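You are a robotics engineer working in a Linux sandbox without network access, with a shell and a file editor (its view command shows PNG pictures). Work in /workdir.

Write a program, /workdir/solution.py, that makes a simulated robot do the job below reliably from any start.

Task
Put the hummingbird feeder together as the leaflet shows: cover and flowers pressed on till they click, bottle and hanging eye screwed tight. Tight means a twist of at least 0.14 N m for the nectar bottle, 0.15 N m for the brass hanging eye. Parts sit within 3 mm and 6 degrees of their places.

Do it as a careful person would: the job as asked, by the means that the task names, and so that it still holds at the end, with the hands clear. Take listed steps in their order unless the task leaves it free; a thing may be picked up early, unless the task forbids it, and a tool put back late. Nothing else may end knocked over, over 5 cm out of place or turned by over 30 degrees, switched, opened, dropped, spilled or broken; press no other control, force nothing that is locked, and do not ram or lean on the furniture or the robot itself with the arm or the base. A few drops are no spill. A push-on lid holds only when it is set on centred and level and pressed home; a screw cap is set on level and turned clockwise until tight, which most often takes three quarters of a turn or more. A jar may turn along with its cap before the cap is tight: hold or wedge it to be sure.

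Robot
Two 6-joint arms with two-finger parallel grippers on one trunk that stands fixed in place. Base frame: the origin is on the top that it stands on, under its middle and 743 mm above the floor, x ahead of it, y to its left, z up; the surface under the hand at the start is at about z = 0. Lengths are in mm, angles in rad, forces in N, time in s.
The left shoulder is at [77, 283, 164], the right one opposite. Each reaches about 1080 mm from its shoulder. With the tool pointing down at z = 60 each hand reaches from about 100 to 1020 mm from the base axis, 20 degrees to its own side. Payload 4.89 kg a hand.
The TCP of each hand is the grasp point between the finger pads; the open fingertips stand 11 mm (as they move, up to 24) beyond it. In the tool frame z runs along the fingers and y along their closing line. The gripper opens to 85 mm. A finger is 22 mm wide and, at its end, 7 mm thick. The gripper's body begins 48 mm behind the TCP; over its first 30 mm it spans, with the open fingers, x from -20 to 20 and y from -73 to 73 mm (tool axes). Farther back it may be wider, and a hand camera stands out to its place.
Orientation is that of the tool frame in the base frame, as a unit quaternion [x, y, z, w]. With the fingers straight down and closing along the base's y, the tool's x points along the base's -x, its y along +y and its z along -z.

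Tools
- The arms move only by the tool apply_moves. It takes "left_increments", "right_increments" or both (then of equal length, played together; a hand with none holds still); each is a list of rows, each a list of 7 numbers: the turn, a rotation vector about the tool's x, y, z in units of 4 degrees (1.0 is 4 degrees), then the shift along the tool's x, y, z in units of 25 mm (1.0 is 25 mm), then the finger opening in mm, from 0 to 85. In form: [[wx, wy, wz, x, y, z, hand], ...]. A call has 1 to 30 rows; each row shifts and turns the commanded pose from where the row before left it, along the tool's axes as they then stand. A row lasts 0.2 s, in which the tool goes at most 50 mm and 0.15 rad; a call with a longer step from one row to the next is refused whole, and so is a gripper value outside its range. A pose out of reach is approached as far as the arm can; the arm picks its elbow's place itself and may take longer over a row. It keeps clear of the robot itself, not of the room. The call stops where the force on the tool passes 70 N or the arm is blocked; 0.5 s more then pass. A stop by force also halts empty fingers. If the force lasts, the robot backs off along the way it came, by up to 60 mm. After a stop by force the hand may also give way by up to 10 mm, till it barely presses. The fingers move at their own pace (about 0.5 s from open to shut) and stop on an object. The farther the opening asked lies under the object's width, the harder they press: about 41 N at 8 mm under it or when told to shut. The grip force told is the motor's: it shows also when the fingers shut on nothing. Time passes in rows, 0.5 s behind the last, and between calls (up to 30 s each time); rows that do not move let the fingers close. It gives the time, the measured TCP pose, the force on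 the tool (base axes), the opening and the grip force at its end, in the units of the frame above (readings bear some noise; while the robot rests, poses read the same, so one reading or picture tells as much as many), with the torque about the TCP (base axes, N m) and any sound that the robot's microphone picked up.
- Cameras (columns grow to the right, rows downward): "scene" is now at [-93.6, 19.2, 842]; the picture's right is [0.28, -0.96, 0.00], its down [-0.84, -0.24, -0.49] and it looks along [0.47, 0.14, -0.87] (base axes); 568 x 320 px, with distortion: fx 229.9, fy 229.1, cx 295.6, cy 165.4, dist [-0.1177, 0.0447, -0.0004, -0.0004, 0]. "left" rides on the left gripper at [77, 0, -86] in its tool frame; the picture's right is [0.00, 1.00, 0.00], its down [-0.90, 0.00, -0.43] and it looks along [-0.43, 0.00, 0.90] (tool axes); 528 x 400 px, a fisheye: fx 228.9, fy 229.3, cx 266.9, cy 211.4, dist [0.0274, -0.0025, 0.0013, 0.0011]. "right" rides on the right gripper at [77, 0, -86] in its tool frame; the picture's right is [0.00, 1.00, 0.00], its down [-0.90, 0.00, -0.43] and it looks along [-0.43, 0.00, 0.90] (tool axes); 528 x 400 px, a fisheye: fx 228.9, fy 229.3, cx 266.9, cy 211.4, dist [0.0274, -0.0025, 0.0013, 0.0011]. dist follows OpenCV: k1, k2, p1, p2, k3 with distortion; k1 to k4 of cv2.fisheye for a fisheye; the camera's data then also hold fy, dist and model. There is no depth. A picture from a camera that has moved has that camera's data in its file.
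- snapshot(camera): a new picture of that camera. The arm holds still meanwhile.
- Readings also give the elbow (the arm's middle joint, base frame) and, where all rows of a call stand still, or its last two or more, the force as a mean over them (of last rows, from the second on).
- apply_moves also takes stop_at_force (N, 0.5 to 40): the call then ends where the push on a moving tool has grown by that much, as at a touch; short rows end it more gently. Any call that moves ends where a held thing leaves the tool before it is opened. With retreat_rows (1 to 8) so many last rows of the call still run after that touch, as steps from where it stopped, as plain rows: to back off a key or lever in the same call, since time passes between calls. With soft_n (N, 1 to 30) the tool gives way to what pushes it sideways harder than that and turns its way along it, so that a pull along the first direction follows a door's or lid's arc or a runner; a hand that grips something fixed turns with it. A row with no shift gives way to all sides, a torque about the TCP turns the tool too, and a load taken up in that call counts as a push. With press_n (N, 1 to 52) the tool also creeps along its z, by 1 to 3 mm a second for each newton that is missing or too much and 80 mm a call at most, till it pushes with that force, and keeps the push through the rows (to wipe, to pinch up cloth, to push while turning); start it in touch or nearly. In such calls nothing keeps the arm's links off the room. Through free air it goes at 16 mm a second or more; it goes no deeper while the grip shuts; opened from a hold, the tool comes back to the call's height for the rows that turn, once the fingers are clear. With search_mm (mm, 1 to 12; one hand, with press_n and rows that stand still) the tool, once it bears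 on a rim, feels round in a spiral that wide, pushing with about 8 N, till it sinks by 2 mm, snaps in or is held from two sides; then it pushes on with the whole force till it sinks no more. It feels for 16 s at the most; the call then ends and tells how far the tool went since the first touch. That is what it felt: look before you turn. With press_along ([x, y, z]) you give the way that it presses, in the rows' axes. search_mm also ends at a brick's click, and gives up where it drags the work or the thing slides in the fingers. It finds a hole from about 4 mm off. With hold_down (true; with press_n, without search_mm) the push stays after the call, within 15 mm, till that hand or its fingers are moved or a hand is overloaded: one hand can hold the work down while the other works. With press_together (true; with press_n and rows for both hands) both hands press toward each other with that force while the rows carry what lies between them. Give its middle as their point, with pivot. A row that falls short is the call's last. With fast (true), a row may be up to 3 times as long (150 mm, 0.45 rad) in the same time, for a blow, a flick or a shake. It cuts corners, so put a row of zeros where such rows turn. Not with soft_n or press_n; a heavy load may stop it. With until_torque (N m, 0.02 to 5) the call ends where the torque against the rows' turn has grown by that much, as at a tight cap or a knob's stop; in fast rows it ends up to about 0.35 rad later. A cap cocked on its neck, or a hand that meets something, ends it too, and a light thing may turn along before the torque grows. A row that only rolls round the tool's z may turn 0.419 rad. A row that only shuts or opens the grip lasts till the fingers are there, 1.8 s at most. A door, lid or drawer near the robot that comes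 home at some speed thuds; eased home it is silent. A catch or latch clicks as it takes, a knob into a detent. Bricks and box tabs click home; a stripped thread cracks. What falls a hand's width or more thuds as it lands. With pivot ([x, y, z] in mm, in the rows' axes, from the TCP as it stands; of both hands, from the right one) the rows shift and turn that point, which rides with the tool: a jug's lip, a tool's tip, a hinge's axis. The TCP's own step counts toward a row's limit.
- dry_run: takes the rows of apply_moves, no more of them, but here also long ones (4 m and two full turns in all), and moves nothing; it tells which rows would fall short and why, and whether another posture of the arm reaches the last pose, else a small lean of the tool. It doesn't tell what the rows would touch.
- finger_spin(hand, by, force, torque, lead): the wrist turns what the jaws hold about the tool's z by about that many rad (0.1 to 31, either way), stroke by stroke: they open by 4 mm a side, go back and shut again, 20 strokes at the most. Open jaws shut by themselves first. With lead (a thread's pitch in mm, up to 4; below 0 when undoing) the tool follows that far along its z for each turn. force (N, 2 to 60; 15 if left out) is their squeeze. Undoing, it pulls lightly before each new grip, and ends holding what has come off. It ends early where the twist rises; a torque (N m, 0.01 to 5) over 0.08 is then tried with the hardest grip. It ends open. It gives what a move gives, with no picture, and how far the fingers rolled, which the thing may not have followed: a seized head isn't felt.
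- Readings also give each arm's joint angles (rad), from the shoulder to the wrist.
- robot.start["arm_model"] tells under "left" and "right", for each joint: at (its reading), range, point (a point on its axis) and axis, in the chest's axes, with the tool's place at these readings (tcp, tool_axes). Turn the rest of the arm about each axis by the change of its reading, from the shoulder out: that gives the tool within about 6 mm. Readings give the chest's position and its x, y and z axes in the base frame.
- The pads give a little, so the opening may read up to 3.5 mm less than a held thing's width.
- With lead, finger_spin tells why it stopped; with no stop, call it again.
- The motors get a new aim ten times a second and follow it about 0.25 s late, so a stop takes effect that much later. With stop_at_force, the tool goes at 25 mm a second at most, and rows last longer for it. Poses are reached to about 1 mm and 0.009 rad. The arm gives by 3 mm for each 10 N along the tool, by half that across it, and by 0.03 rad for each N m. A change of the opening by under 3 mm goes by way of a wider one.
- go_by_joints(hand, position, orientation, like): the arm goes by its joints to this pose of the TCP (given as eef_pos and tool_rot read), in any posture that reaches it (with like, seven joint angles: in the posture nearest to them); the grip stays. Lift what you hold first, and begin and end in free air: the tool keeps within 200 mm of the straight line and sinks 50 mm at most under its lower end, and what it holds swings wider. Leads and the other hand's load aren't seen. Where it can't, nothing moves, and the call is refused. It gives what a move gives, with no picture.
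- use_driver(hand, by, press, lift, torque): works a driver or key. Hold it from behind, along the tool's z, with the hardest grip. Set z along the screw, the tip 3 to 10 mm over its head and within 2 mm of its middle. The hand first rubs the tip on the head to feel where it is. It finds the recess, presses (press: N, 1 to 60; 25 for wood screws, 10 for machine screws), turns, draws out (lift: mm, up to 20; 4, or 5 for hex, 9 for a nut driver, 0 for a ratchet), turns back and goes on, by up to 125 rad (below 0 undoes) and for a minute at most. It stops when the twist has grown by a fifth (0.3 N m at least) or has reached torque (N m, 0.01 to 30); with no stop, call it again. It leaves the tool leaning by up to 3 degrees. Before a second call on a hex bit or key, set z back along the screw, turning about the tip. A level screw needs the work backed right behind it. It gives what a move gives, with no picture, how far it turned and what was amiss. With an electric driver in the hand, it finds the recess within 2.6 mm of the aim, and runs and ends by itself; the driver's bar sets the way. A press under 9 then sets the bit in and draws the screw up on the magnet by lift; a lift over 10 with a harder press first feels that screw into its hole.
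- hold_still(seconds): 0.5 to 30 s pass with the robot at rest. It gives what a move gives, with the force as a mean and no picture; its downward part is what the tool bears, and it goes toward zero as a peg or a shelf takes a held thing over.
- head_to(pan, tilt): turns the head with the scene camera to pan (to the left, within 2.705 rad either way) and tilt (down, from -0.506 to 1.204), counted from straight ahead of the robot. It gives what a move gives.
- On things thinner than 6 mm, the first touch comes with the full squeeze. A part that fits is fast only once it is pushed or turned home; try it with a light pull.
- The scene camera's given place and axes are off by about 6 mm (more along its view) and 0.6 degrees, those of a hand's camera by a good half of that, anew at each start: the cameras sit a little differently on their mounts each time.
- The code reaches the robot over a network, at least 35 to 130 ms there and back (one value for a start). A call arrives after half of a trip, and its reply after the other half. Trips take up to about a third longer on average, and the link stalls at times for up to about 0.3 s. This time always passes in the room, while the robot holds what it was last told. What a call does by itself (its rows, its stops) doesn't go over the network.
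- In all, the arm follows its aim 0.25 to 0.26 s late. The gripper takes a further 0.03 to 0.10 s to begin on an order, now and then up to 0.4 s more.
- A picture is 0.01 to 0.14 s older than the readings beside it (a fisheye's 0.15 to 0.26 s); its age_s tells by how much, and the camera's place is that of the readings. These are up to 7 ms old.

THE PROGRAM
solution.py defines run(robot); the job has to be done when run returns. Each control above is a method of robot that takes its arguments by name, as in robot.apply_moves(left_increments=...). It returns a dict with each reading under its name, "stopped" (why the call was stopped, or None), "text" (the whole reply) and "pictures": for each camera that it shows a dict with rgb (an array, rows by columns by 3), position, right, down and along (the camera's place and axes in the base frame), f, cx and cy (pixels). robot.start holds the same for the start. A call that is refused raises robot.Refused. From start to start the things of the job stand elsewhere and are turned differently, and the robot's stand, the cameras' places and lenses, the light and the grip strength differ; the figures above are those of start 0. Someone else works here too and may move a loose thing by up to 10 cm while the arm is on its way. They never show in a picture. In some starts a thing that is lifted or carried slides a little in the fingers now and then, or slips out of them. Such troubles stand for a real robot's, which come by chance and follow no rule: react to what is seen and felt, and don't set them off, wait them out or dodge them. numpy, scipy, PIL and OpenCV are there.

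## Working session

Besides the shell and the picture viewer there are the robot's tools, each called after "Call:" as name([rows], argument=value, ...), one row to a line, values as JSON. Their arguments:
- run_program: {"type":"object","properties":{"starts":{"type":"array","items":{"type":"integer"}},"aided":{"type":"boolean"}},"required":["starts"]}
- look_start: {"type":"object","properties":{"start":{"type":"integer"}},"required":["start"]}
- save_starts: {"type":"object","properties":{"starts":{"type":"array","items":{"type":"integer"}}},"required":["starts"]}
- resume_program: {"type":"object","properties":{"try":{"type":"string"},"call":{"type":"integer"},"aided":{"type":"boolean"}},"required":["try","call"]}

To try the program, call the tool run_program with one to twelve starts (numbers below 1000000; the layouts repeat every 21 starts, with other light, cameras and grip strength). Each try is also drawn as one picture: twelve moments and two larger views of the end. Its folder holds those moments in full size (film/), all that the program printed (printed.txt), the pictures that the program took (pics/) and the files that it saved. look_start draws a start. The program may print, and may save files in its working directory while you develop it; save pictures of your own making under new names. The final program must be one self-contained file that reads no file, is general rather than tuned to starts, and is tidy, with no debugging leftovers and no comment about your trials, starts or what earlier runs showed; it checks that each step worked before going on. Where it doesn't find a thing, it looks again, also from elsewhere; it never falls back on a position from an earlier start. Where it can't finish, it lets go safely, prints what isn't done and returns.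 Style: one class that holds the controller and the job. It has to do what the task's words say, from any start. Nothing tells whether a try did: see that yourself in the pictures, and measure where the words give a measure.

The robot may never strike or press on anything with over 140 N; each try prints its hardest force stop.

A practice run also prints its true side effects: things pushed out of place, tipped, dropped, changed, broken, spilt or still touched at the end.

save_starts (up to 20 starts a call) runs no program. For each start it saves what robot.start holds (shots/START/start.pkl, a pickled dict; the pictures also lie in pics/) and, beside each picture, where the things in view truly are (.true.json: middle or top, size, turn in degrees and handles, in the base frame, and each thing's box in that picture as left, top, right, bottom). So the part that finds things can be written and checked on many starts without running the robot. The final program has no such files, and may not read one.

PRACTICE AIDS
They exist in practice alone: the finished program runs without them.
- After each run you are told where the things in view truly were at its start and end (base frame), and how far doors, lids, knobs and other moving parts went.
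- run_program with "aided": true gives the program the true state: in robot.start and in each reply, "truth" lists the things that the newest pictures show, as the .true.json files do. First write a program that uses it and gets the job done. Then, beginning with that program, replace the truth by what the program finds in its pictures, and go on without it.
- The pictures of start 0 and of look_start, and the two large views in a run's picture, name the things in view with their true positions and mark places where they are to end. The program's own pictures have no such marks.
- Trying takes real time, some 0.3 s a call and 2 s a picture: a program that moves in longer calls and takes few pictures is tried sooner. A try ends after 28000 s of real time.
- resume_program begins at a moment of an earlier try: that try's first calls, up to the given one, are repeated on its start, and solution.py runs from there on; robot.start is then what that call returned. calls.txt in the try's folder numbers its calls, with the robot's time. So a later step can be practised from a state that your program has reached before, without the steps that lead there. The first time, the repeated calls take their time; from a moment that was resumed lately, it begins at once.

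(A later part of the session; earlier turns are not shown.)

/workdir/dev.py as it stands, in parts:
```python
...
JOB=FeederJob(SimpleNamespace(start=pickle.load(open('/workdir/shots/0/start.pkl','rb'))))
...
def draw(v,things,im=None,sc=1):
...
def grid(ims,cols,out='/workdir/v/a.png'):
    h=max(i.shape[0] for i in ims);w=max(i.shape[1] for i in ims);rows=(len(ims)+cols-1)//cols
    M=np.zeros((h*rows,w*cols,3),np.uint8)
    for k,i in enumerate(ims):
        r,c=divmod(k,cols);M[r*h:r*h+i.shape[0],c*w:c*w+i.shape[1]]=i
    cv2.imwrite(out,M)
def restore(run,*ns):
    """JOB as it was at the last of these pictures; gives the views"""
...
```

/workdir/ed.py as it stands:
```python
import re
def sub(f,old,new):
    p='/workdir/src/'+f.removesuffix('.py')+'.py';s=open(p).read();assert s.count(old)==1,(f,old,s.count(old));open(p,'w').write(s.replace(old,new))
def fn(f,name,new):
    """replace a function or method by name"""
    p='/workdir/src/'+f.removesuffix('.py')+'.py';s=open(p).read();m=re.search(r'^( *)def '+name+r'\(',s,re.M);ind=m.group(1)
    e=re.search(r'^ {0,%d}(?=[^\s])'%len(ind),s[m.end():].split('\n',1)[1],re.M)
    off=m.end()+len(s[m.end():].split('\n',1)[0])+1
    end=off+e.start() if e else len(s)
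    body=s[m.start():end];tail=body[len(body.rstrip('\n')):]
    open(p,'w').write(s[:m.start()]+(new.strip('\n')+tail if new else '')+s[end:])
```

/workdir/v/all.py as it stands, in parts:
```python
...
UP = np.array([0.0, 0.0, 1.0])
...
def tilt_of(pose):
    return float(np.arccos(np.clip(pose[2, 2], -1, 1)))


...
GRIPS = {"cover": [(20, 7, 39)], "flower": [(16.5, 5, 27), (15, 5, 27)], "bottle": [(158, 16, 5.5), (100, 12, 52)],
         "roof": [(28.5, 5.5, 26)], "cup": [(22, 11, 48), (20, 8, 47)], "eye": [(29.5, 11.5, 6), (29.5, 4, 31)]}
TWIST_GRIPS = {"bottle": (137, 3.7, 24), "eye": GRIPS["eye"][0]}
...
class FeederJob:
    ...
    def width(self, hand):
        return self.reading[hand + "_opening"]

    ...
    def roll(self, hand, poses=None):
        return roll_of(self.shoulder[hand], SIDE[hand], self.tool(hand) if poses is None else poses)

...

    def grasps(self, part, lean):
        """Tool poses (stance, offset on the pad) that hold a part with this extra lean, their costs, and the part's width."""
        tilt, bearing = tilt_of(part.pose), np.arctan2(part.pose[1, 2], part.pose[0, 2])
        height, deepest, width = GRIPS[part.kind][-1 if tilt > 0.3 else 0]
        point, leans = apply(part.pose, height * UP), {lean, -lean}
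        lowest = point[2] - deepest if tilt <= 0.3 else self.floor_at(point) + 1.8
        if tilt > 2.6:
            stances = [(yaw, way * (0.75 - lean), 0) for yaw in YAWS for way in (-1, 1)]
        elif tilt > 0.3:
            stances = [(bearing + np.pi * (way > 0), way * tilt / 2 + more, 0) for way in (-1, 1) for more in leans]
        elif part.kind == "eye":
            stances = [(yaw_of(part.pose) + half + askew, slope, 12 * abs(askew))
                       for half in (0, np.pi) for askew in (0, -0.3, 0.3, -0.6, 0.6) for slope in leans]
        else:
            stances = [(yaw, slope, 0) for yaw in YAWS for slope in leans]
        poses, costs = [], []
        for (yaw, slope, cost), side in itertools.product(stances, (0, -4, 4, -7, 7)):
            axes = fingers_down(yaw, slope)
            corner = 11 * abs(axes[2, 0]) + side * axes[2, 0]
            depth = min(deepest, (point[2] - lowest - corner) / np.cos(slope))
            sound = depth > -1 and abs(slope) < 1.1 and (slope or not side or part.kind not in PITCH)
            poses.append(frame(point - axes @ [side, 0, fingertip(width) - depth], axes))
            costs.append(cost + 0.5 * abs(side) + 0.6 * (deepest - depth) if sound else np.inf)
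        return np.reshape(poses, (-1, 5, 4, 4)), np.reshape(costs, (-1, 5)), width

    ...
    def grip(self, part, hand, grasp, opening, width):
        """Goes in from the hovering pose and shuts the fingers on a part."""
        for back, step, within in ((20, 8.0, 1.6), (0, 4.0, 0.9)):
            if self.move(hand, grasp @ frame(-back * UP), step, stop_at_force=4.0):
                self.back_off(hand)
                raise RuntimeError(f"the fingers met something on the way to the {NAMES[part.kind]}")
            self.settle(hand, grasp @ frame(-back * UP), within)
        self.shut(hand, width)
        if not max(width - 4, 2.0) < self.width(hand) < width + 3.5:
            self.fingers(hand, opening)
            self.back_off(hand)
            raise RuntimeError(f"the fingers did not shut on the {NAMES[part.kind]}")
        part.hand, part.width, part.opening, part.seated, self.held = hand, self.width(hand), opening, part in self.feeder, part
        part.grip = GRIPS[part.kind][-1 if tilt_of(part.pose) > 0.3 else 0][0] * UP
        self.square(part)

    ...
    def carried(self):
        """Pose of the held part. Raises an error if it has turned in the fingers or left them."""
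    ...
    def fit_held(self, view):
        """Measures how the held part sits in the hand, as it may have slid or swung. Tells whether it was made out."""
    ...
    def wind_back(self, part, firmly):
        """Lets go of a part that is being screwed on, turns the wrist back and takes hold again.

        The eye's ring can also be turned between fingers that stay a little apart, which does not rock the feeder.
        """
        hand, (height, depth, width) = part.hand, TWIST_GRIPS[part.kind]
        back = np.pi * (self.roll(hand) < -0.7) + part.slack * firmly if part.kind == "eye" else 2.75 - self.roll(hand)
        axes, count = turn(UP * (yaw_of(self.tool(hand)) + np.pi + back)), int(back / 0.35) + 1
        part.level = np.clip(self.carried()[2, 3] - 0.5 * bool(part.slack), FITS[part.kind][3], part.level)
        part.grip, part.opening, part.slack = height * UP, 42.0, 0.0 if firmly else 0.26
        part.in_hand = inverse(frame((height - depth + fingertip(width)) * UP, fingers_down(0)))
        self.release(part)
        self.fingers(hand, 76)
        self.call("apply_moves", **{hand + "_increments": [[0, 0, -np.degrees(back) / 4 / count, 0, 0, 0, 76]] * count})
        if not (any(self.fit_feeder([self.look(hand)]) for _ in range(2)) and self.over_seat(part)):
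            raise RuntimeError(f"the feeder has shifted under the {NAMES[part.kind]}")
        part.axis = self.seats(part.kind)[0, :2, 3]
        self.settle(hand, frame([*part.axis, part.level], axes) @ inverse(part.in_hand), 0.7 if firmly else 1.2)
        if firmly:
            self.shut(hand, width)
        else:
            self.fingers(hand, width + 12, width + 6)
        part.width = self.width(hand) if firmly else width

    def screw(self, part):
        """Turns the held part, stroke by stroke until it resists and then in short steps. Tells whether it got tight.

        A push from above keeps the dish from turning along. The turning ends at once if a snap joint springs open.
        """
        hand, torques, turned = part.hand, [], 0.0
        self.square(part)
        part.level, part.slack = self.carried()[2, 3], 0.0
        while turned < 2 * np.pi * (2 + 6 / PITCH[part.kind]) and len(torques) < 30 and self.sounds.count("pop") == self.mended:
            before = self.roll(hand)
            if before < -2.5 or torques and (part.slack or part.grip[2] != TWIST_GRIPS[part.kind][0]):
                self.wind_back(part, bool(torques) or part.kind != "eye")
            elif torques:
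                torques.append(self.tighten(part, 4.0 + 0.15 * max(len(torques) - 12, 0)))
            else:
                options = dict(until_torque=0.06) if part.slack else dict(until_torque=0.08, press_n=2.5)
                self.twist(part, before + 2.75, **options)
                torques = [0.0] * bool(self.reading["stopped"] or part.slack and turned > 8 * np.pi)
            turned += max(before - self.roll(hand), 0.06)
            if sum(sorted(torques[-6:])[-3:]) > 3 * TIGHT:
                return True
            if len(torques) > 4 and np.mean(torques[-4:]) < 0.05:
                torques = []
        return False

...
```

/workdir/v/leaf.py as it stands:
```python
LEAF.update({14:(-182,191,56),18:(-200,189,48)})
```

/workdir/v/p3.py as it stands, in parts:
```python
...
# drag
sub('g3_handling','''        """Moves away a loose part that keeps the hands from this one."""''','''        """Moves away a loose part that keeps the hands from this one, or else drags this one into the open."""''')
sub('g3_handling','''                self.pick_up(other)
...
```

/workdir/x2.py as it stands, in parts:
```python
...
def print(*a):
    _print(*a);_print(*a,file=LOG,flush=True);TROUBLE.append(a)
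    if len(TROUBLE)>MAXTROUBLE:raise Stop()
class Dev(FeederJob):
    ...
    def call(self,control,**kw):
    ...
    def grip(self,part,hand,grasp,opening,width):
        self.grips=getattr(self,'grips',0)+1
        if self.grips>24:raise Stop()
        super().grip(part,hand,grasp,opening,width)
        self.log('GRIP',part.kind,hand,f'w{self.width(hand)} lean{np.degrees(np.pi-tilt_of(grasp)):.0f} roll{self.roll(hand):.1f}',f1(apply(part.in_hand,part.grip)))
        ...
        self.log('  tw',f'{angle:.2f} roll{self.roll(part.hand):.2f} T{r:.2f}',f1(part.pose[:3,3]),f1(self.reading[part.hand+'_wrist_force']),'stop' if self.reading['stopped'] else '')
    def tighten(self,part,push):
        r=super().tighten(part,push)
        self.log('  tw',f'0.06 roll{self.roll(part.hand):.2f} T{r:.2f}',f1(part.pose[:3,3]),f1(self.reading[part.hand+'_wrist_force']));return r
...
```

Call:
run_program(starts=[71,79,63,58,89,66,69,75], aided=true)

```text
start 71: the program ran to its end; ended at 649 s after 296 calls; force stops 0; side effects: none; picture: runs/042_start71/film.png
truly, at the start (base frame, mm): nectar dish middle [318.0, 42.0, 15.0], turned -85.0 degrees; copper rain roof middle [284.0, 527.0, 18.0], turned 143.0 degrees; ant moat cup middle [104.0, 223.0, 14.0], turned -161.0 degrees; feeder cover middle [387.0, 241.0, 14.0], turned -158.0 degrees; feeding flower middle [162.0, -204.0, 10.0], turned -109.0 degrees; feeding flower middle [164.0, -50.0, 10.0], turned -133.0 degrees; feeding flower middle [175.0, -127.0, 10.0], turned 43.0 degrees; feeding flower middle [388.0, -133.0, 10.0], turned -156.0 degrees; nectar bottle middle [420.0, -218.0, 96.0], turned 71.0 degrees; brass hanging eye middle [211.0, 280.0, 23.0], turned -90.0 degrees;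 leaflet middle [634.0, 317.0, 133.0], turned -86.0 degrees; drying block middle [305.0, -165.0, 10.0], turned -90.0 degrees
truly, at the end (base frame, mm): nectar dish middle [321.0, 44.0, 15.0], turned -86.0 degrees; copper rain roof middle [284.0, 527.0, 18.0], turned 143.0 degrees; ant moat cup middle [104.0, 223.0, 14.0], turned -161.0 degrees; feeder cover middle [511.0, -66.0, 14.0], turned -103.0 degrees; feeding flower middle [162.0, -204.0, 10.0], turned -109.0 degrees; feeding flower middle [164.0, -50.0, 10.0], turned -133.0 degrees; feeding flower middle [175.0, -127.0, 10.0], turned 43.0 degrees; feeding flower middle [388.0, -133.0, 10.0], turned -156.0 degrees; nectar bottle middle [511.0, -66.0, 113.0], turned -164.0 degrees; brass hanging eye middle [211.0, 280.0, 23.0], turned -90.0 degrees
Trying again: the fingers met something on the way to the nectar bottle
Trying again: the fingers met something on the way to the nectar bottle
Trying again: the fingers met something on the way to the nectar bottle
Trying again: the fingers met something on the way to the nectar bottle
Trying again: the fingers met something on the way to the nectar bottle
Trying again: the fingers met something on the way to the nectar bottle
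Trying again: the fingers met something on the way to the nectar bottle
Trying again: the fingers met something on the way to the nectar bottle
Trying again: the fingers met something on the way to the nectar bottle
The feeder is put together.

start 79: the program ran to its end; ended at 594 s after 227 calls; force stops 0; side effects: none; picture: runs/042_start79/film.png
truly, at the start (base frame, mm): nectar dish middle [271.0, 154.0, 15.0], turned 94.0 degrees; copper rain roof middle [242.0, 495.0, 18.0], turned 87.0 degrees; ant moat cup middle [473.0, 290.0, 14.0], turned 101.0 degrees; feeder cover middle [305.0, 340.0, 14.0], turned -90.0 degrees; feeding flower middle [434.0, 163.0, 10.0], turned 140.0 degrees; feeding flower middle [258.0, -159.0, 12.0], turned 134.0 degrees; feeding flower middle [434.0, 110.0, 10.0], turned -39.0 degrees; feeding flower middle [170.0, -74.0, 10.0], turned 26.0 degrees; nectar bottle middle [456.0, -64.0, 96.0], turned 101.0 degrees; brass hanging eye middle [126.0, 260.0, 23.0], turned -140.0 degrees; leaflet middle [657.0, 361.0, 133.0], turned -86.0 degrees; drying block middle [335.0, -59.0, 10.0], turned -96.0 degrees
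truly, at the end (base frame, mm): nectar dish middle [51.0, 154.0, 15.0], turned 52.0 degrees; copper rain roof middle [242.0, 495.0, 18.0], turned 87.0 degrees; ant moat cup middle [473.0, 290.0, 14.0], turned 101.0 degrees; feeder cover middle [51.0, 154.0, 38.0], turned -128.0 degrees; feeding flower middle [434.0, 163.0, 10.0], turned 140.0 degrees; feeding flower middle [258.0, -159.0, 12.0], turned 134.0 degrees; feeding flower middle [434.0, 110.0, 10.0], turned -39.0 degrees; feeding flower middle [170.0, -74.0, 10.0], turned 26.0 degrees; nectar bottle middle [51.0, 154.0, 137.0], turned 180.0 degrees; brass hanging eye middle [125.0, 260.0, 23.0], turned -142.0 degrees; drying block middle [335.0, -59.0, 10.0], turned -96.0 degrees
Trying again: the feeder is not to be seen
Trying again: the feeder is not to be seen
Trying again: the feeder is not to be seen
Trying again: the feeder is not to be seen
Trying again: the nectar bottle is no longer where it was
Trying again: the nectar bottle is no longer where it was
Trying again: the nectar bottle is no longer where it was
Trying again: the feeder is not to be seen
Trying again: the feeder is not to be seen
Trying again: the feeder is not to be seen
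Trying again: the feeder is not to be seen
Trying again: the feeder is not to be seen
Trying again: the feeder is not to be seen
Trying again: the feeder is not to be seen
Trying again: the feeder is not to be seen
capped

start 63: the program ran to its end; ended at 606 s after 286 calls; force stops 0; side effects: none; picture: runs/042_start63/film.png
truly, at the start (base frame, mm): nectar dish middle [300.0, 100.0, 15.0], turned -178.0 degrees; copper rain roof middle [276.0, 480.0, 18.0], turned -10.0 degrees; ant moat cup middle [151.0, 200.0, 14.0], turned -59.0 degrees; feeder cover middle [296.0, 288.0, 14.0], turned -81.0 degrees; feeding flower middle [166.0, 84.0, 10.0], turned 171.0 degrees; feeding flower middle [379.0, -200.0, 10.0], turned -152.0 degrees; feeding flower middle [211.0, -217.0, 10.0], turned 135.0 degrees; feeding flower middle [172.0, 0.0, 10.0], turned 2.0 degrees; nectar bottle middle [524.0, -1.0, 96.0], turned 149.0 degrees; brass hanging eye middle [452.0, 306.0, 23.0], turned 78.0 degrees; leaflet middle [613.0, 370.0, 133.0], turned -98.0 degrees; drying block middle [305.0, -115.0, 10.0], turned -90.0 degrees
truly, at the end (base frame, mm): nectar dish middle [297.0, 98.0, 15.0], turned -171.0 degrees; copper rain roof middle [276.0, 480.0, 18.0], turned -10.0 degrees; ant moat cup middle [151.0, 200.0, 14.0], turned -59.0 degrees; feeder cover middle [509.0, 41.0, 14.0], turned 73.0 degrees; feeding flower middle [166.0, 84.0, 10.0], turned 171.0 degrees; feeding flower middle [379.0, -200.0, 10.0], turned -152.0 degrees; feeding flower middle [211.0, -217.0, 10.0], turned 135.0 degrees; feeding flower middle [172.0, 0.0, 10.0], turned 2.0 degrees; nectar bottle middle [509.0, 41.0, 112.0], turned 120.0 degrees; brass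 hanging eye middle [452.0, 306.0, 23.0], turned 78.0 degrees
Trying again: the fingers did not shut on the feeder cover
Trying again: the fingers met something on the way to the nectar bottle
Trying again: the fingers met something on the way to the nectar bottle
Trying again: the fingers met something on the way to the nectar bottle
Trying again: the fingers met something on the way to the nectar bottle
Trying again: the fingers met something on the way to the nectar bottle
Trying again: the fingers met something on the way to the nectar bottle
Trying again: the fingers met something on the way to the nectar bottle
Trying again: the fingers met something on the way to the nectar bottle
Trying again: the fingers met something on the way to the nectar bottle
Trying again: the fingers met something on the way to the nectar bottle
The feeder is put together.

start 58: the program ran to its end; ended at 544 s after 253 calls; force stops 0; side effects: none; picture: runs/042_start58/film.png
truly, at the start (base frame, mm): nectar dish middle [271.0, 154.0, 15.0], turned 94.0 degrees; copper rain roof middle [242.0, 495.0, 18.0], turned 87.0 degrees; ant moat cup middle [473.0, 290.0, 14.0], turned 101.0 degrees; feeder cover middle [305.0, 340.0, 14.0], turned -90.0 degrees; feeding flower middle [434.0, 163.0, 10.0], turned 140.0 degrees; feeding flower middle [258.0, -159.0, 12.0], turned 134.0 degrees; feeding flower middle [434.0, 110.0, 10.0], turned -39.0 degrees; feeding flower middle [170.0, -74.0, 10.0], turned 26.0 degrees; nectar bottle middle [456.0, -64.0, 96.0], turned 101.0 degrees; brass hanging eye middle [126.0, 260.0, 23.0], turned -140.0 degrees; leaflet middle [657.0, 361.0, 133.0], turned -86.0 degrees; drying block middle [335.0, -59.0, 10.0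], turned -96.0 degrees
truly, at the end (base frame, mm): nectar dish middle [275.0, 151.0, 15.0], turned 86.0 degrees; copper rain roof middle [242.0, 495.0, 18.0], turned 87.0 degrees; ant moat cup middle [473.0, 290.0, 14.0], turned 101.0 degrees; feeder cover middle [275.0, 151.0, 37.0], turned -45.0 degrees; feeding flower middle [434.0, 163.0, 10.0], turned 140.0 degrees; feeding flower middle [258.0, -159.0, 12.0], turned 134.0 degrees; feeding flower middle [434.0, 110.0, 10.0], turned -39.0 degrees; feeding flower middle [170.0, -74.0, 10.0], turned 26.0 degrees; nectar bottle middle [275.0, 151.0, 136.0], turned -117.0 degrees; brass hanging eye middle [126.0, 260.0, 23.0], turned -140.0 degrees; drying block middle [335.0, -59.0, 10.0], turned -96.0 degrees
Trying again: the feeder cover slipped out of the fingers
Trying again: no free spot for the nectar bottle
Trying again: the left camera could not be calibrated
Trying again: the left camera could not be calibrated
Trying again: the feeder is not to be seen
Trying again: the fingers met something on the way to the nectar bottle
Trying again: the fingers met something on the way to the nectar bottle
Trying again: the fingers met something on the way to the nectar bottle
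Trying again: the fingers met something on the way to the nectar bottle
Trying again: the fingers met something on the way to the nectar bottle
Trying again: the fingers met something on the way to the nectar bottle
Trying again: the nectar bottle is no longer where it was
Trying again: the nectar bottle is no longer where it was
Trying again: the nectar bottle is no longer where it was
Trying again: the fingers met something on the way to the nectar bottle
capped

start 89: the program ran to its end; ended at 824 s after 327 calls; force stops 0; side effects: hb dish is still touched; picture: runs/042_start89/film.png
truly, at the start (base frame, mm): nectar dish middle [267.0, 157.0, 15.0], turned -70.0 degrees; copper rain roof middle [367.0, 587.0, 18.0], turned -83.0 degrees; ant moat cup middle [200.0, 427.0, 14.0], turned -177.0 degrees; feeder cover middle [363.0, 381.0, 14.0], turned 28.0 degrees; feeding flower middle [411.0, -116.0, 10.0], turned 7.0 degrees; feeding flower middle [187.0, -75.0, 10.0], turned -118.0 degrees; feeding flower middle [338.0, -182.0, 10.0], turned -173.0 degrees; feeding flower middle [226.0, -149.0, 10.0], turned -147.0 degrees; nectar bottle middle [330.0, -65.0, 102.0], turned -90.0 degrees; brass hanging eye middle [149.0, 345.0, 23.0], turned -86.0 degrees; drying block middle [305.0, -65.0, 10.0], turned -90.0 degrees
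truly, at the end (base frame, mm): nectar dish middle [21.0, 120.0, 31.0], turned 28.0 degrees; copper rain roof middle [367.0, 587.0, 18.0], turned -83.0 degrees; ant moat cup middle [200.0, 427.0, 14.0], turned -177.0 degrees; feeder cover middle [23.0, 126.0, 53.0], turned 117.0 degrees; feeding flower middle [411.0, -116.0, 10.0], turned 7.0 degrees; feeding flower middle [187.0, -75.0, 10.0], turned -118.0 degrees; feeding flower middle [338.0, -182.0, 10.0], turned -173.0 degrees; feeding flower middle [226.0, -149.0, 10.0], turned -147.0 degrees; nectar bottle middle [31.0, 151.0, 148.0], turned -120.0 degrees; brass hanging eye middle [149.0, 345.0, 23.0], turned -86.0 degrees; drying block middle [305.0, -65.0, 10.0], turned -90.0 degrees
Trying again: the right arm was held up on its way
Trying again: the feeder is not to be seen
Trying again: the feeder is not to be seen
Trying again: the feeder is not to be seen
Trying again: the feeder is not to be seen
Trying again: no way to the nectar bottle
Trying again: the feeder is not to be seen
Trying again: the feeder is not to be seen
Trying again: the feeder is not to be seen
Trying again: the feeder is not to be seen
Trying again: the feeder is not to be seen
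Trying again: the feeder is not to be seen
Trying again: the feeder is not to be seen
The feeder is put together.

start 66: the program ran to its end; ended at 1189 s after 368 calls; force stops 0; side effects: none; picture: runs/042_start66/film.png
truly, at the start (base frame, mm): nectar dish middle [330.0, 32.0, 15.0], turned 3.0 degrees; copper rain roof middle [299.0, 527.0, 18.0], turned -56.0 degrees; ant moat cup middle [247.0, 348.0, 14.0], turned -88.0 degrees; feeder cover middle [136.0, 231.0, 14.0], turned -84.0 degrees; feeding flower middle [372.0, 163.0, 10.0], turned 178.0 degrees; feeding flower middle [176.0, 45.0, 10.0], turned 141.0 degrees; feeding flower middle [152.0, 106.0, 10.0], turned -40.0 degrees; feeding flower middle [148.0, -35.0, 10.0], turned -62.0 degrees; nectar bottle middle [221.0, -193.0, 96.0], turned 52.0 degrees; brass hanging eye middle [389.0, 242.0, 23.0], turned -149.0 degrees; leaflet middle [611.0, 308.0, 133.0], turned -97.0 degrees; drying block middle [308.0, -186.0, 10.0], turned -113.0 degrees
truly, at the end (base frame, mm): nectar dish middle [329.0, 33.0, 15.0], turned 78.0 degrees; copper rain roof middle [299.0, 527.0, 18.0], turned -56.0 degrees; ant moat cup middle [247.0, 348.0, 14.0], turned -88.0 degrees; feeder cover middle [329.0, 33.0, 37.0], turned -12.0 degrees; feeding flower middle [372.0, 163.0, 10.0], turned 178.0 degrees; feeding flower middle [176.0, 45.0, 10.0], turned 141.0 degrees; feeding flower middle [152.0, 106.0, 10.0], turned -40.0 degrees; feeding flower middle [148.0, -35.0, 10.0], turned -62.0 degrees; nectar bottle middle [329.0, 33.0, 136.0], turned 59.0 degrees; brass hanging eye middle [389.0, 242.0, 23.0], turned -149.0 degrees
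Trying again: the nectar bottle turned in the fingers
Trying again: the nectar bottle turned in the fingers
Trying again: no nectar bottle was found
Trying again: no nectar bottle was found
Trying again: no nectar bottle was found
Trying again: no nectar bottle was found
Trying again: no nectar bottle was found
Trying again: no nectar bottle was found
Trying again: no nectar bottle was found
Trying again: no nectar bottle was found
Trying again: no nectar bottle was found
Trying again: no nectar bottle was found
The feeder is put together.

start 69: the program ran to its end; ended at 889 s after 395 calls; force stops 0; side effects: hb dish is still touched; picture: runs/042_start69/film.png
truly, at the start (base frame, mm): nectar dish middle [364.0, 110.0, 15.0], turned -78.0 degrees; copper rain roof middle [206.0, 526.0, 18.0], turned 104.0 degrees; ant moat cup middle [274.0, 286.0, 14.0], turned -104.0 degrees; feeder cover middle [437.0, 369.0, 14.0], turned -166.0 degrees; feeding flower middle [209.0, 241.0, 10.0], turned -107.0 degrees; feeding flower middle [202.0, -103.0, 10.0], turned 71.0 degrees; feeding flower middle [419.0, -78.0, 10.0], turned 133.0 degrees; feeding flower middle [399.0, -138.0, 10.0], turned 84.0 degrees; nectar bottle middle [156.0, 108.0, 96.0], turned -128.0 degrees; brass hanging eye middle [191.0, 183.0, 23.0], turned -167.0 degrees; leaflet middle [669.0, 291.0, 133.0], turned -81.0 degrees; drying block middle [305.0, -115.0, 10.0], turned -90.0 degrees
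truly, at the end (base frame, mm): nectar dish middle [60.0, 118.0, 30.0], turned 14.0 degrees; copper rain roof middle [206.0, 526.0, 18.0], turned 104.0 degrees; ant moat cup middle [274.0, 286.0, 14.0], turned -104.0 degrees; feeder cover middle [172.0, 37.0, 14.0], turned 91.0 degrees; feeding flower middle [209.0, 241.0, 10.0], turned -107.0 degrees; feeding flower middle [202.0, -103.0, 10.0], turned 71.0 degrees; feeding flower middle [419.0, -78.0, 10.0], turned 133.0 degrees; feeding flower middle [399.0, -138.0, 10.0], turned 84.0 degrees; nectar bottle middle [172.0, 37.0, 113.0], turned -118.0 degrees; brass hanging eye middle [191.0, 183.0, 23.0], turned -167.0 degrees
Trying again: the nectar bottle has turned in the fingers
Trying again: the right arm was held up on its way
Trying again: the feeder is not to be seen
Trying again: the feeder is not to be seen
Trying again: the feeder is not to be seen
Trying again: the feeder is not to be seen
Trying again: the fingers met something on the way to the nectar bottle
Trying again: the fingers met something on the way to the nectar bottle
Trying again: the fingers met something on the way to the nectar bottle
Trying again: the fingers met something on the way to the nectar bottle
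Trying again: the fingers met something on the way to the nectar bottle
Trying again: the fingers met something on the way to the nectar bottle
The feeder is put together.

start 75: the program ran to its end; ended at 588 s after 279 calls; force stops 0; side effects: none; picture: runs/042_start75/film.png
truly, at the start (base frame, mm): nectar dish middle [225.0, 140.0, 15.0], turned -6.0 degrees; copper rain roof middle [259.0, 588.0, 18.0], turned 156.0 degrees; ant moat cup middle [431.0, 563.0, 14.0], turned 116.0 degrees; feeder cover middle [301.0, 333.0, 14.0], turned -103.0 degrees; feeding flower middle [204.0, -31.0, 10.0], turned 92.0 degrees; feeding flower middle [293.0, -192.0, 10.0], turned -113.0 degrees; feeding flower middle [425.0, -60.0, 10.0], turned -158.0 degrees; feeding flower middle [204.0, -93.0, 10.0], turned 168.0 degrees; nectar bottle middle [373.0, 87.0, 96.0], turned -164.0 degrees; brass hanging eye middle [509.0, 181.0, 23.0], turned 84.0 degrees; leaflet middle [642.0, 438.0, 133.0], turned -84.0 degrees; drying block middle [305.0, -65.0, 10.0], turned -90.0 degrees
truly, at the end (base frame, mm): nectar dish middle [422.0, 77.0, 19.0], turned 29.0 degrees; copper rain roof middle [259.0, 588.0, 18.0], turned 156.0 degrees; ant moat cup middle [431.0, 563.0, 14.0], turned 116.0 degrees; feeder cover middle [423.0, 77.0, 41.0], turned -64.0 degrees; feeding flower middle [204.0, -31.0, 10.0], turned 92.0 degrees; feeding flower middle [293.0, -192.0, 10.0], turned -113.0 degrees; feeding flower middle [425.0, -60.0, 10.0], turned -158.0 degrees; feeding flower middle [204.0, -93.0, 10.0], turned 168.0 degrees; nectar bottle middle [428.0, 82.0, 140.0], turned 149.0 degrees; brass hanging eye middle [509.0, 181.0, 23.0],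 turned 84.0 degrees; drying block middle [305.0, -65.0, 10.0], turned -90.0 degrees; leaflet middle [642.0, 438.0, 133.0], turned -84.0 degrees
Trying again: the feeder is not to be seen
Trying again: the feeder is not to be seen
Trying again: the feeder is not to be seen
Trying again: the feeder is not to be seen
Trying again: the fingers met something on the way to the nectar bottle
Trying again: the fingers met something on the way to the nectar bottle
Trying again: the fingers met something on the way to the nectar bottle
Trying again: the fingers met something on the way to the nectar bottle
Trying again: the fingers met something on the way to the nectar bottle
Trying again: the fingers met something on the way to the nectar bottle
Trying again: the fingers met something on the way to the nectar bottle
Trying again: the fingers met something on the way to the nectar bottle
Trying again: the fingers met something on the way to the nectar bottle
Trying again: the fingers met something on the way to the nectar bottle
The feeder is put together.
capped
```

```bash
cd /workdir && for d in runs/042*; do echo $d; grep -E "CYC|lifted|HEARD|poke" $d/log.txt | head -9 | sed 's/ r[0-9]* c[0-9]* p[0-9]*//' | cut -c1-170; done
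```

```text
runs/042_start58
160s HEARD ['snap']
209s HEARD ['pop']
214s CYC rod 0 pops 1 0 (-0.6 -0.2 -0.1) (-0.6 -0.2 -0.1) (-1.0 0.0 0.0) 0.16 (271.9 153.0 39.8) [([272.0, 153.0, 134.0], 0)] 23.3
222s lifted (-0.8 0.1 -2.6)
270s NOTE poke right 4 True
runs/042_start63
166s HEARD ['snap']
217s CYC early 0 pops 0 0 (1.0 0.1 -0.5) (1.0 0.1 -0.5) (0.0 4.0 -3.0) 0.11 (298.4 99.4 41.0) [([300.0, 100.0, 136.0], 0)] 24.1
232s CYC boss 4.0 pops 0 0 (0.0 -1.5 2.6) (-0.9 -1.1 6.0) (0.0 4.0 2.0) 0.47 (298.7 97.9 39.5) [([298.0, 99.0, 135.0], 0)] 24.1
239s lifted (-0.4 -0.6 -1.4)
303s HEARD ['pop']
307s CYC rod 0 pops 1 0 (1.7 0.2 -1.1) (1.7 0.2 -1.1) (0.0 -5.0 -1.0) 0.26 (296.8 97.2 39.1) [([297.0, 97.0, 136.0], 0)] 23.2
314s lifted (1.5 0.0 -2.5)
366s NOTE poke right 4 True
421s NOTE poke left 4 True
runs/042_start66
149s HEARD ['snap']
198s CYC early 0 pops 0 0 (-0.1 -0.3 -1.4) (-0.1 -0.3 -1.4) (3.0 1.0 -2.0) 0.32 (329.3 32.5 41.7) [([330.0, 33.0, 136.0], 0)] 23.8
213s CYC boss 4.0 pops 0 0 (-0.9 0.2 2.3) (-1.3 -1.0 4.5) (-7.0 -1.0 6.0) 0.26 (328.8 32.6 40.3) [([329.0, 33.0, 135.0], 0)] 23.8
221s lifted (-0.6 0.8 -1.0)
310s CYC rod 0 pops 0 0 (0.5 -0.6 3.6) (0.5 -0.6 3.6) (-3.0 2.0 1.0) 0.32 (328.4 32.2 40.1) [([329.0, 33.0, 135.0], 0)] 23.8
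runs/042_start69
130s HEARD ['snap']
180s CYC early 0 pops 0 0 (0.0 0.6 -1.5) (0.0 0.6 -1.5) (0.0 -1.0 -1.0) 0.00 (363.0 110.9 41.7) [([363.0, 111.0, 136.0], 0)] 23.4
197s CYC boss 4.0 pops 0 0 (-2.4 -0.9 2.8) (-0.9 0.4 5.1) (-5.0 0.0 -2.0) 0.11 (362.1 111.0 40.1) [([363.0, 111.0, 135.0], 0)] 23.6
205s lifted (0.9 0.6 -1.6)
322s CYC rod 5.0 pops 0 0 (0.1 0.1 0.7) (-0.4 -1.0 4.5) (0.0 9.0 -6.0) 0.16 (363.4 111.1 38.6) [([363.0, 111.0, 135.0], 0)] 24.0
330s lifted (-0.5 -0.4 -1.4)
409s CYC early 0 pops 0 0 (1.4 0.0 -2.5) (1.4 0.0 -2.5) (0.0 -2.0 -1.0) 0.26 (363.1 112.0 40.6) [([363.0, 112.0, 136.0], 0)] 23.3
422s CYC boss 4.0 pops 0 0 (0.3 -0.3 4.1) (-0.2 0.0 6.0) (0.0 1.0 1.0) 0.23 (363.1 111.6 38.6) [([364.0, 112.0, 135.0], 0)] 23.6
430s lifted (0.0 -0.9 -1.6)
runs/042_start71
139s HEARD ['snap']
199s CYC rod 5.0 pops 0 0 (-0.4 0.6 3.0) (0.9 -0.5 3.4) (0.0 3.0 -5.0) 0.46 (317.2 43.3 38.5) [([318.0, 43.0, 135.0], 0)] 24.0
207s lifted (-0.6 0.1 -1.5)
280s CYC early 0 pops 0 0 (-0.8 -0.5 -4.1) (-0.8 -0.5 -4.1) (-3.0 2.0 0.0) 0.26 (319.9 44.3 40.5) [([320.0, 44.0, 136.0], 0)] 23.8
292s CYC boss 4.0 pops 0 0 (-0.6 0.1 3.6) (-0.6 -0.6 5.3) (-3.0 5.0 3.0) 0.26 (320.4 44.8 38.9) [([320.0, 44.0, 135.0], 0)] 24.3
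300s lifted (-0.1 -0.3 -1.9)
374s HEARD ['pop']
379s CYC rod 0 pops 1 0 (0.6 -0.5 -1.0) (0.6 -0.5 -1.0) (-1.0 2.0 -1.0) 0.32 (321.2 44.9 38.2) [([321.0, 44.0, 134.0], 0)] 23.1
387s lifted (-0.1 -0.4 -3.0)
runs/042_start75
142s HEARD ['snap']
192s CYC early 0 pops 0 0 (-0.3 0.8 -2.5) (-0.3 0.8 -2.5) (-1.0 2.0 4.0) 0.57 (224.9 138.8 41.6) [([225.0, 139.0, 136.0], 0)] 24.0
207s CYC boss 4.0 pops 0 0 (-2.8 -1.2 -0.7) (-2.3 -1.4 4.3) (-3.0 7.0 -3.0) 0.16 (225.1 139.6 39.7) [([223.0, 139.0, 135.0], 0)] 23.8
215s lifted (-0.1 -0.3 -2.1)
285s CYC rod 0 pops 0 0 (-1.2 -0.8 -0.1) (-1.2 -0.8 -0.1) (1.0 6.0 0.0) 0.34 (224.6 138.0 38.6) [([225.0, 138.0, 135.0], 0)] 23.1
292s lifted (0.0 -0.5 -5.1)
310s HEARD ['pop']
runs/042_start79
149s HEARD ['snap']
202s CYC early 0 pops 0 0 (0.7 0.1 -1.4) (0.7 0.1 -1.4) (2.0 -2.0 4.0) 0.16 (271.5 154.1 42.4) [([271.0, 154.0, 136.0], 0)] 23.0
217s CYC boss 4.0 pops 0 0 (0.6 -2.2 0.9) (0.2 -0.9 4.5) (-10.0 8.0 1.0) 0.32 (272.2 153.8 40.3) [([272.0, 154.0, 135.0], 0)] 23.3
225s lifted (0.0 0.2 -6.1)
238s HEARD ['pop']
runs/042_start89
155s HEARD ['snap']
219s CYC rod 0 pops 0 0 (0.4 0.9 -0.1) (0.4 0.9 -0.1) (-1.0 5.0 5.0) 1.04 (267.3 159.1 38.3) [([268.0, 159.0, 135.0], 0)] 24.1
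226s lifted (-0.4 -0.3 -1.7)
298s CYC rod 5.0 pops 0 0 (-0.3 -0.4 0.1) (-0.4 -0.9 4.1) (-4.0 4.0 -9.0) 0.11 (271.1 157.7 38.1) [([272.0, 158.0, 135.0], 0)] 24.0
306s lifted (-0.1 0.1 -1.4)
378s CYC early 0 pops 0 0 (1.7 -0.5 -3.4) (1.7 -0.5 -3.4) (0.0 4.0 -1.0) 0.00 (272.3 157.8 40.1) [([273.0, 158.0, 136.0], 0)] 23.8
392s CYC boss 4.0 pops 0 0 (-1.1 -0.9 3.8) (-0.5 -0.7 4.9) (-8.0 -2.0 -1.0) 0.11 (272.4 157.9 38.3) [([273.0, 158.0, 135.0], 0)] 23.6
400s lifted (-0.3 0.1 -2.0)
478s CYC rod 0 pops 0 0 (-0.3 -0.9 -0.4) (-0.3 -0.9 -0.4) (5.0 -5.0 -1.0) 0.23 (274.7 156.6 38.5) [([275.0, 157.0, 135.0], 0)] 23.3
```

```bash
cd /workdir; python3 - <<'P'
exec(open('ed.py').read())
sub('g3_handling','''    def grasps(self, part, lean):''','''    def grip_on(self, part):
        if part in self.feeder and part.kind in TWIST_GRIPS:
            return TWIST_GRIPS[part.kind]
        return GRIPS[part.kind][-1 if tilt_of(part.pose) > 0.3 else 0]

    def grasps(self, part, lean):''')
sub('g3_handling','height, deepest, width = GRIPS[part.kind][-1 if tilt > 0.3 else 0]','height, deepest, width = self.grip_on(part)')
sub('g3_handling','part.grip = GRIPS[part.kind][-1 if tilt_of(part.pose) > 0.3 else 0][0] * UP','part.grip = self.grip_on(part)[0] * UP')
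fn('g4_job','tighten','''
    def bear_down(self, part, push, angle=0.0):
        """Pushes on the held part, yielding sideways, and turns it a little by the wrist alone. Gives the torque against that."""
        rows = [[0, 0, float(np.degrees(angle) / 8), 0, 0, 0, 0]] * (2 if angle else 3)
        self.call("apply_moves", **{part.hand + "_increments": rows}, press_n=push, soft_n=1.0)
        self.carried()
        return self.reading[part.hand + "_ft_torque"][2]
''')
sub('g4_job','torques.append(self.tighten(part, 4.0 + 0.15 * max(len(torques) - 12, 0)))','torques.append(self.bear_down(part, 4.0 + 0.15 * max(len(torques) - 12, 0), 0.06))')
sub('g4_job','if before < -2.5 or torques and (part.slack or part.grip[2] != TWIST_GRIPS[part.kind][0]):','if before < -2.5 or torques and part.slack or part.grip[2] != TWIST_GRIPS[part.kind][0]:')
sub('g4_job','''        back = np.pi * (self.roll(hand) < -0.7) + part.slack * firmly if part.kind == "eye" else 2.75 - self.roll(hand)
''','''        if part.grip[2] == height and not part.slack:
            self.bear_down(part, 4.0)
        back = np.pi * (self.roll(hand) < -0.7) + part.slack * firmly if part.kind == "eye" else max(2.75 - self.roll(hand), 0)
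''')
P
sed -i 's/def tighten(self,part,push):/def bear_down(self,part,push,angle=0.):/; s/r=super().tighten(part,push)/r=super().bear_down(part,push,angle)/; s/self.log(.  tw.,f.0.06 roll{self.roll(part.hand):.2f} T{r:.2f}./self.log("  tw",f"{angle:.2f} roll{self.roll(part.hand):.2f} T{r:.2f}"/' x2.py; grep -n -A3 "def bear_down" x2.py; cat fake.py
```

```text
67:    def bear_down(self,part,push,angle=0.):
68-        r=super().bear_down(part,push,angle)
69-        self.log("  tw",f"{angle:.2f} roll{self.roll(part.hand):.2f} T{r:.2f}",f1(part.pose[:3,3]),f1(self.reading[part.hand+'_wrist_force']));return r
70-    def drag(self,part):
# kinematic stand-in: planning only.  fake.py starts...
exec(open('/workdir/dev.py').read())
import traceback
LEAF={5:(621,471,-92),13:(630,440,-92),14:(-140,170,45),15:(-199,92,54),18:(-150,120,45)}
exec(open('/workdir/v/leaf.py').read()) if os.path.exists('/workdir/v/leaf.py') else 0
def layout(s):
    th={}
    for ss in (s%21,s%21+21):
      for f in glob.glob(f'/workdir/shots/{ss}/pics/*.true.json'):
        for t in json.load(open(f))['things']: th[(t['name'],tuple(np.round(np.array(t['centre'][:2])/12)))]=t
    out=[]
    for t in truth_things(th.values()):
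        if t['tilt']>10:
            tl=min(SHAPES[t['kind']]['tipped'],key=lambda a:abs(a-np.radians(t['tilt'])));t['pose']=resting(t['kind'],t['centre'],tl,yaw_of(t['pose'])+1.7)
        if all(gap(p,t['pose'])>9 or k!=t['kind'] for k,p in out):out.append((t['kind'],t['pose']))
    if s%21==4 and 'block' not in dict(out):out.append(('block',frame([205,-165,0],turn(UP*-np.pi/2))))
    if 'leaflet' not in dict(out):x,y,a=LEAF[s%21];out.append(('leaflet',frame([x,y,0],turn(UP*np.radians(a)))))
    return out
class R:
    class Refused(Exception):pass
    def dry_run(self,**k):return {'text':'ok'}
class Fake(FeederJob):
    def __init__(self,s):
        r=R();r.start=pickle.load(open(f'/workdir/shots/{s%21}/start.pkl','rb'));super().__init__(r)
        self.T={h:FeederJob.tool(self,h) for h in HANDS};self.W=dict.fromkeys(HANDS,85.);self.L=layout(s);self.t=0;self.out=[];self.reading={'stopped':None};self.minroom=99;self.rng=np.random.default_rng(s);self.intrude=s>=42
    def tool(self,h):return self.T[h]
    def width(self,h):return self.W[h]
    def call(self,c,**k):self.t+=1
    def play(self,h,poses,**o):
        self.T[h]=poses[-1];self.t+=.2*len(poses)+.6*(1+len(poses)//30);return False
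    def fingers(self,h,*o):self.W[h]=self.command[h]=o[-1];self.t+=1
    def shut(self,h,w):self.W[h]=w;self.command[h]=0;self.t+=2
    def look(self,c):return dict(hand=c if c!='scene' else None,tool=self.T.get(c),given=np.eye(4))
    def identify(self,views,tipped):
        if not self.things:
            for k,p in self.L:self.add(k,p)
    def shows(self,*a):return 1
    def refine(self,*a):return 1
    def recognise(self,*a):return True
    def fit_feeder(self,v):return True
    def fit_held(self,v):return True
    def calibrate(self,hand):
        if hand in self.calibrated:return
        side,height=np.sign(self.roll(hand)) or 1.0,min(self.feeder_top()/2,60)
        for distance, slant, roll in ((200, 0.45, 2.4), (270, 0.75, 0.8), (200, 0.45, -0.8), (230, 0.6, -2.4)):self.view_feeder(hand,height,distance+2*(height-15),slant,side*roll)
        self.calibrated.add(hand)
    def grip(self,part,hand,grasp,*a):
        super().grip(part,hand,grasp,*a);l=np.degrees(np.pi-tilt_of(grasp));self.out.append(part.kind[:2]+hand[0].upper()+(f'{l:.0f}' if l>1 else ''))
    def lower(self,pose,force,step):
        return super().lower(shifted(pose,5*UP),force,step)
    def put_down(self):
        p=self.held;super().put_down();tl=tilt_of(p.pose)
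        if tl>.3:p.pose=resting(p.kind,patch_of(p.kind,p.pose),min(SHAPES[p.kind]['tipped'],key=lambda a:abs(a-tl)),np.arctan2(p.pose[1,2],p.pose[0,2]))
        self.out.append(f'>({p.pose[0,3]:.0f},{p.pose[1,3]:.0f})')
    def feel_in(self,part,seat):self.T[part.hand]=seat@inverse(part.in_hand);self.carried();self.t+=12;return True
    def press(self,part):self.sounds+=['snap']*(part.kind in SNAPS)
    def screw(self,part):
        h=part.hand;rolls=np.linspace(-2.8,2.8,12);height,depth,width=TWIST_GRIPS[part.kind]
        pos=part.pose[:3,3]+(height-depth+fingertip(width))*UP
        P=poses_with_roll(self.shoulder[h],SIDE[h],np.tile(pos,(12,1)),np.tile(-UP,(12,1)),rolls)
        part.in_hand=inverse(P[0])@part.pose;self.T[h]=P[0]
        r=min(self.room_for_arm(h,P,hand_balls(42)).min(),self.room_from_other(h,P,self.T[OTHER[h]]).min())
        if r<0:self.out.append(f'!SCREWROOM{r:.0f}')
        self.t+=50 if part.kind=='bottle' else 100;return True
    def inspect(self,part):
        self.feeder.append(part);part.pose=min(self.seats(part.kind),key=lambda q:gap(q,part.pose)) if part.kind=='cover' else part.pose
        self.view_feeder(part.hand,middle_of(part.kind,part.pose)[2],170+extent(part.kind)[1],0.8,self.roll(part.hand)/2);return True
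    def poke(self,hand,spots):
        self.pk=None;super().poke(hand,spots);self.out.append(f'P{hand[0]}{len(spots)}:{self.pk}')
    def move(self,hand,pose,step=20.,**o):
        if step==.6:self.pk=round(np.degrees(np.pi-tilt_of(pose)));self.need-=1;self.sounds+=['snap']*(self.need<=0)
        return super().move(hand,pose,step,**o)
    def mend(self,anyway=False):
        if os.environ.get('POP') and self.feeder[-1].kind in('eye',):self.sounds.append('pop');self.need=int(os.environ['POP'])
        super().mend(anyway)
    def mount(self,kind):
        if self.intrude and self.rng.random()<.35:
            t=self.loose(kind)[0] if self.rng.random()<.8 or len(self.feeder)>1 else self.feeder[0]
            for _ in range(50):
                q=shifted(t.pose,heading(self.rng.uniform(0,7))*self.rng.uniform(40,100));r=np.max(np.array(SHAPES[t.kind].get('bulk',SHAPES[t.kind]['profile']))[:,0])
                if min(distance_to(o.kind,apply(inverse(o.pose),q[:3,3]+12*UP)) for o in self.others(t))>r+8 and np.hypot(*q[:2,3])>r+55 and min(np.hypot(*(q[:3,3]-self.shoulder[h])[:2]) for h in HANDS)>r+85:
                    t.pose=q;self.out.append(f'~{t.kind[:2]}({q[0,3]:.0f},{q[1,3]:.0f})');break
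        super().mount(kind)
_print=print
def print(*a):
    if 'put together' not in a[0]:J.out.append('['+a[0].replace('Trying again: ','')+']')
    if time.time()-t0>200:raise TimeoutError
if __name__=='__main__':
  for s in map(int,sys.argv[1:]):
    J=Fake(s);t0=time.time()
    try:J.run()
    except TimeoutError:J.out.append('TIMEOUT')
    except Exception:J.out.append(traceback.format_exc()[-600:])
    _print(s,f't{J.t:.0f} cpu{time.time()-t0:.0f}',' '.join(J.out),flush=True)
```

```bash
cd /workdir && grep -n "PARKING" src/d_arm.py | head -3; grep -h "held bottle" runs/042*/log.txt | awk '{ if ($NF!="t0") print }' | cut -c1-140 | head -20; cat > t41.py <<'P'
from dev import *
v,=restore('041_start74',21);p=JOB.held;print(v['tool'][:3,3],JOB.carried()[:3,3],[(t['centre'],t['tilt']) for t in v['truth'] if t['kind']=='bottle'],JOB.width('right'))
a=draw(v,[('bottle',JOB.carried())],sc=2)
print(JOB.fit_held(v));b=draw(v,[('bottle',JOB.carried())],sc=2)
grid([a[100:800,200:860],b[100:800,200:860]],2)
P
python3 t41.py; grep -B3 -A3 "has turned" runs/042_start69/log.txt | cut -c1-150
```

```text
6:ROLL_LIMIT, PARKING_RADIUS, PARKING_HEIGHT, HOVER, SQUEEZE = 2.95, 490.0, 540.0, 75.0, 22.0
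284s r344 c129 p29  held bottle shift (0.1 0.1 -0.6) deg (-0.0 0.0 -0.0) err(0.1 0.6 0.2) t1
253s r323 c115 p27  held bottle shift (1.6 0.2 35.6) deg (-0.0 7.4 0.1) err(-0.4 1.0 -0.7) t7
257s r329 c117 p28  held bottle shift (-0.1 0.1 0.4) deg (-0.0 0.0 0.1) err(-0.4 0.4 -1.5) t7
600s r758 c265 p50  held bottle shift (0.0 0.0 2.8) deg (0.1 28.9 -0.2) err(3.4 2.8 1.6) t23
752s r937 c325 p71  held bottle shift (-2.4 0.0 4.4) deg (0.0 11.2 -0.1) err(3.8 -1.2 -13.2) t106
262s r342 c119 p27  held bottle shift (0.6 0.1 -0.4) deg (-0.0 0.0 0.0) err(0.2 0.0 -0.1) t1
188s r247 c74 p21  held bottle shift (0.2 0.0 1.0) deg (-0.0 0.0 -0.0) err(-0.2 -0.2 -0.6) t1
308s r356 c135 p28  held bottle shift (1.1 0.0 0.6) deg (0.0 -0.0 0.0) err(-0.2 -0.1 -0.8) t1
503s r631 c219 p40  held bottle shift (2.1 -0.1 -4.0) deg (0.0 19.0 -0.2) err(0.8 0.3 6.0) t21
[214.6  68.5 237.9] [214.74  69.57  71.4 ] [(array([231.,  73., 132.]), 10)] 5.4
False
234s r305 c105 p26  rec bottle 2 True (552.5 1.7 0.0) tilt0 moved0.3 err(0.5 0.7 0.0) t0
244s r311 c112 p26 GRIP bottle right w6.0 lean0 roll0.0 (-0.0 0.0 8.8)
253s r323 c115 p27  held bottle shift (1.6 0.2 35.6) deg (-0.0 7.4 0.1) err(-0.4 1.0 -0.7) t7
Trying again: the nectar bottle has turned in the fingers
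257s r329 c117 p28  held bottle shift (-0.1 0.1 0.4) deg (-0.0 0.0 0.1) err(-0.4 0.4 -1.5) t7
268s r340 c121 p28   low f2.5 (150.4 53.3 -1.3) stop (-0.1 0.6 -1.2)
272s r343 c123 p28 PUT bottle (150.4 53.3 -1.3) tilt0
```

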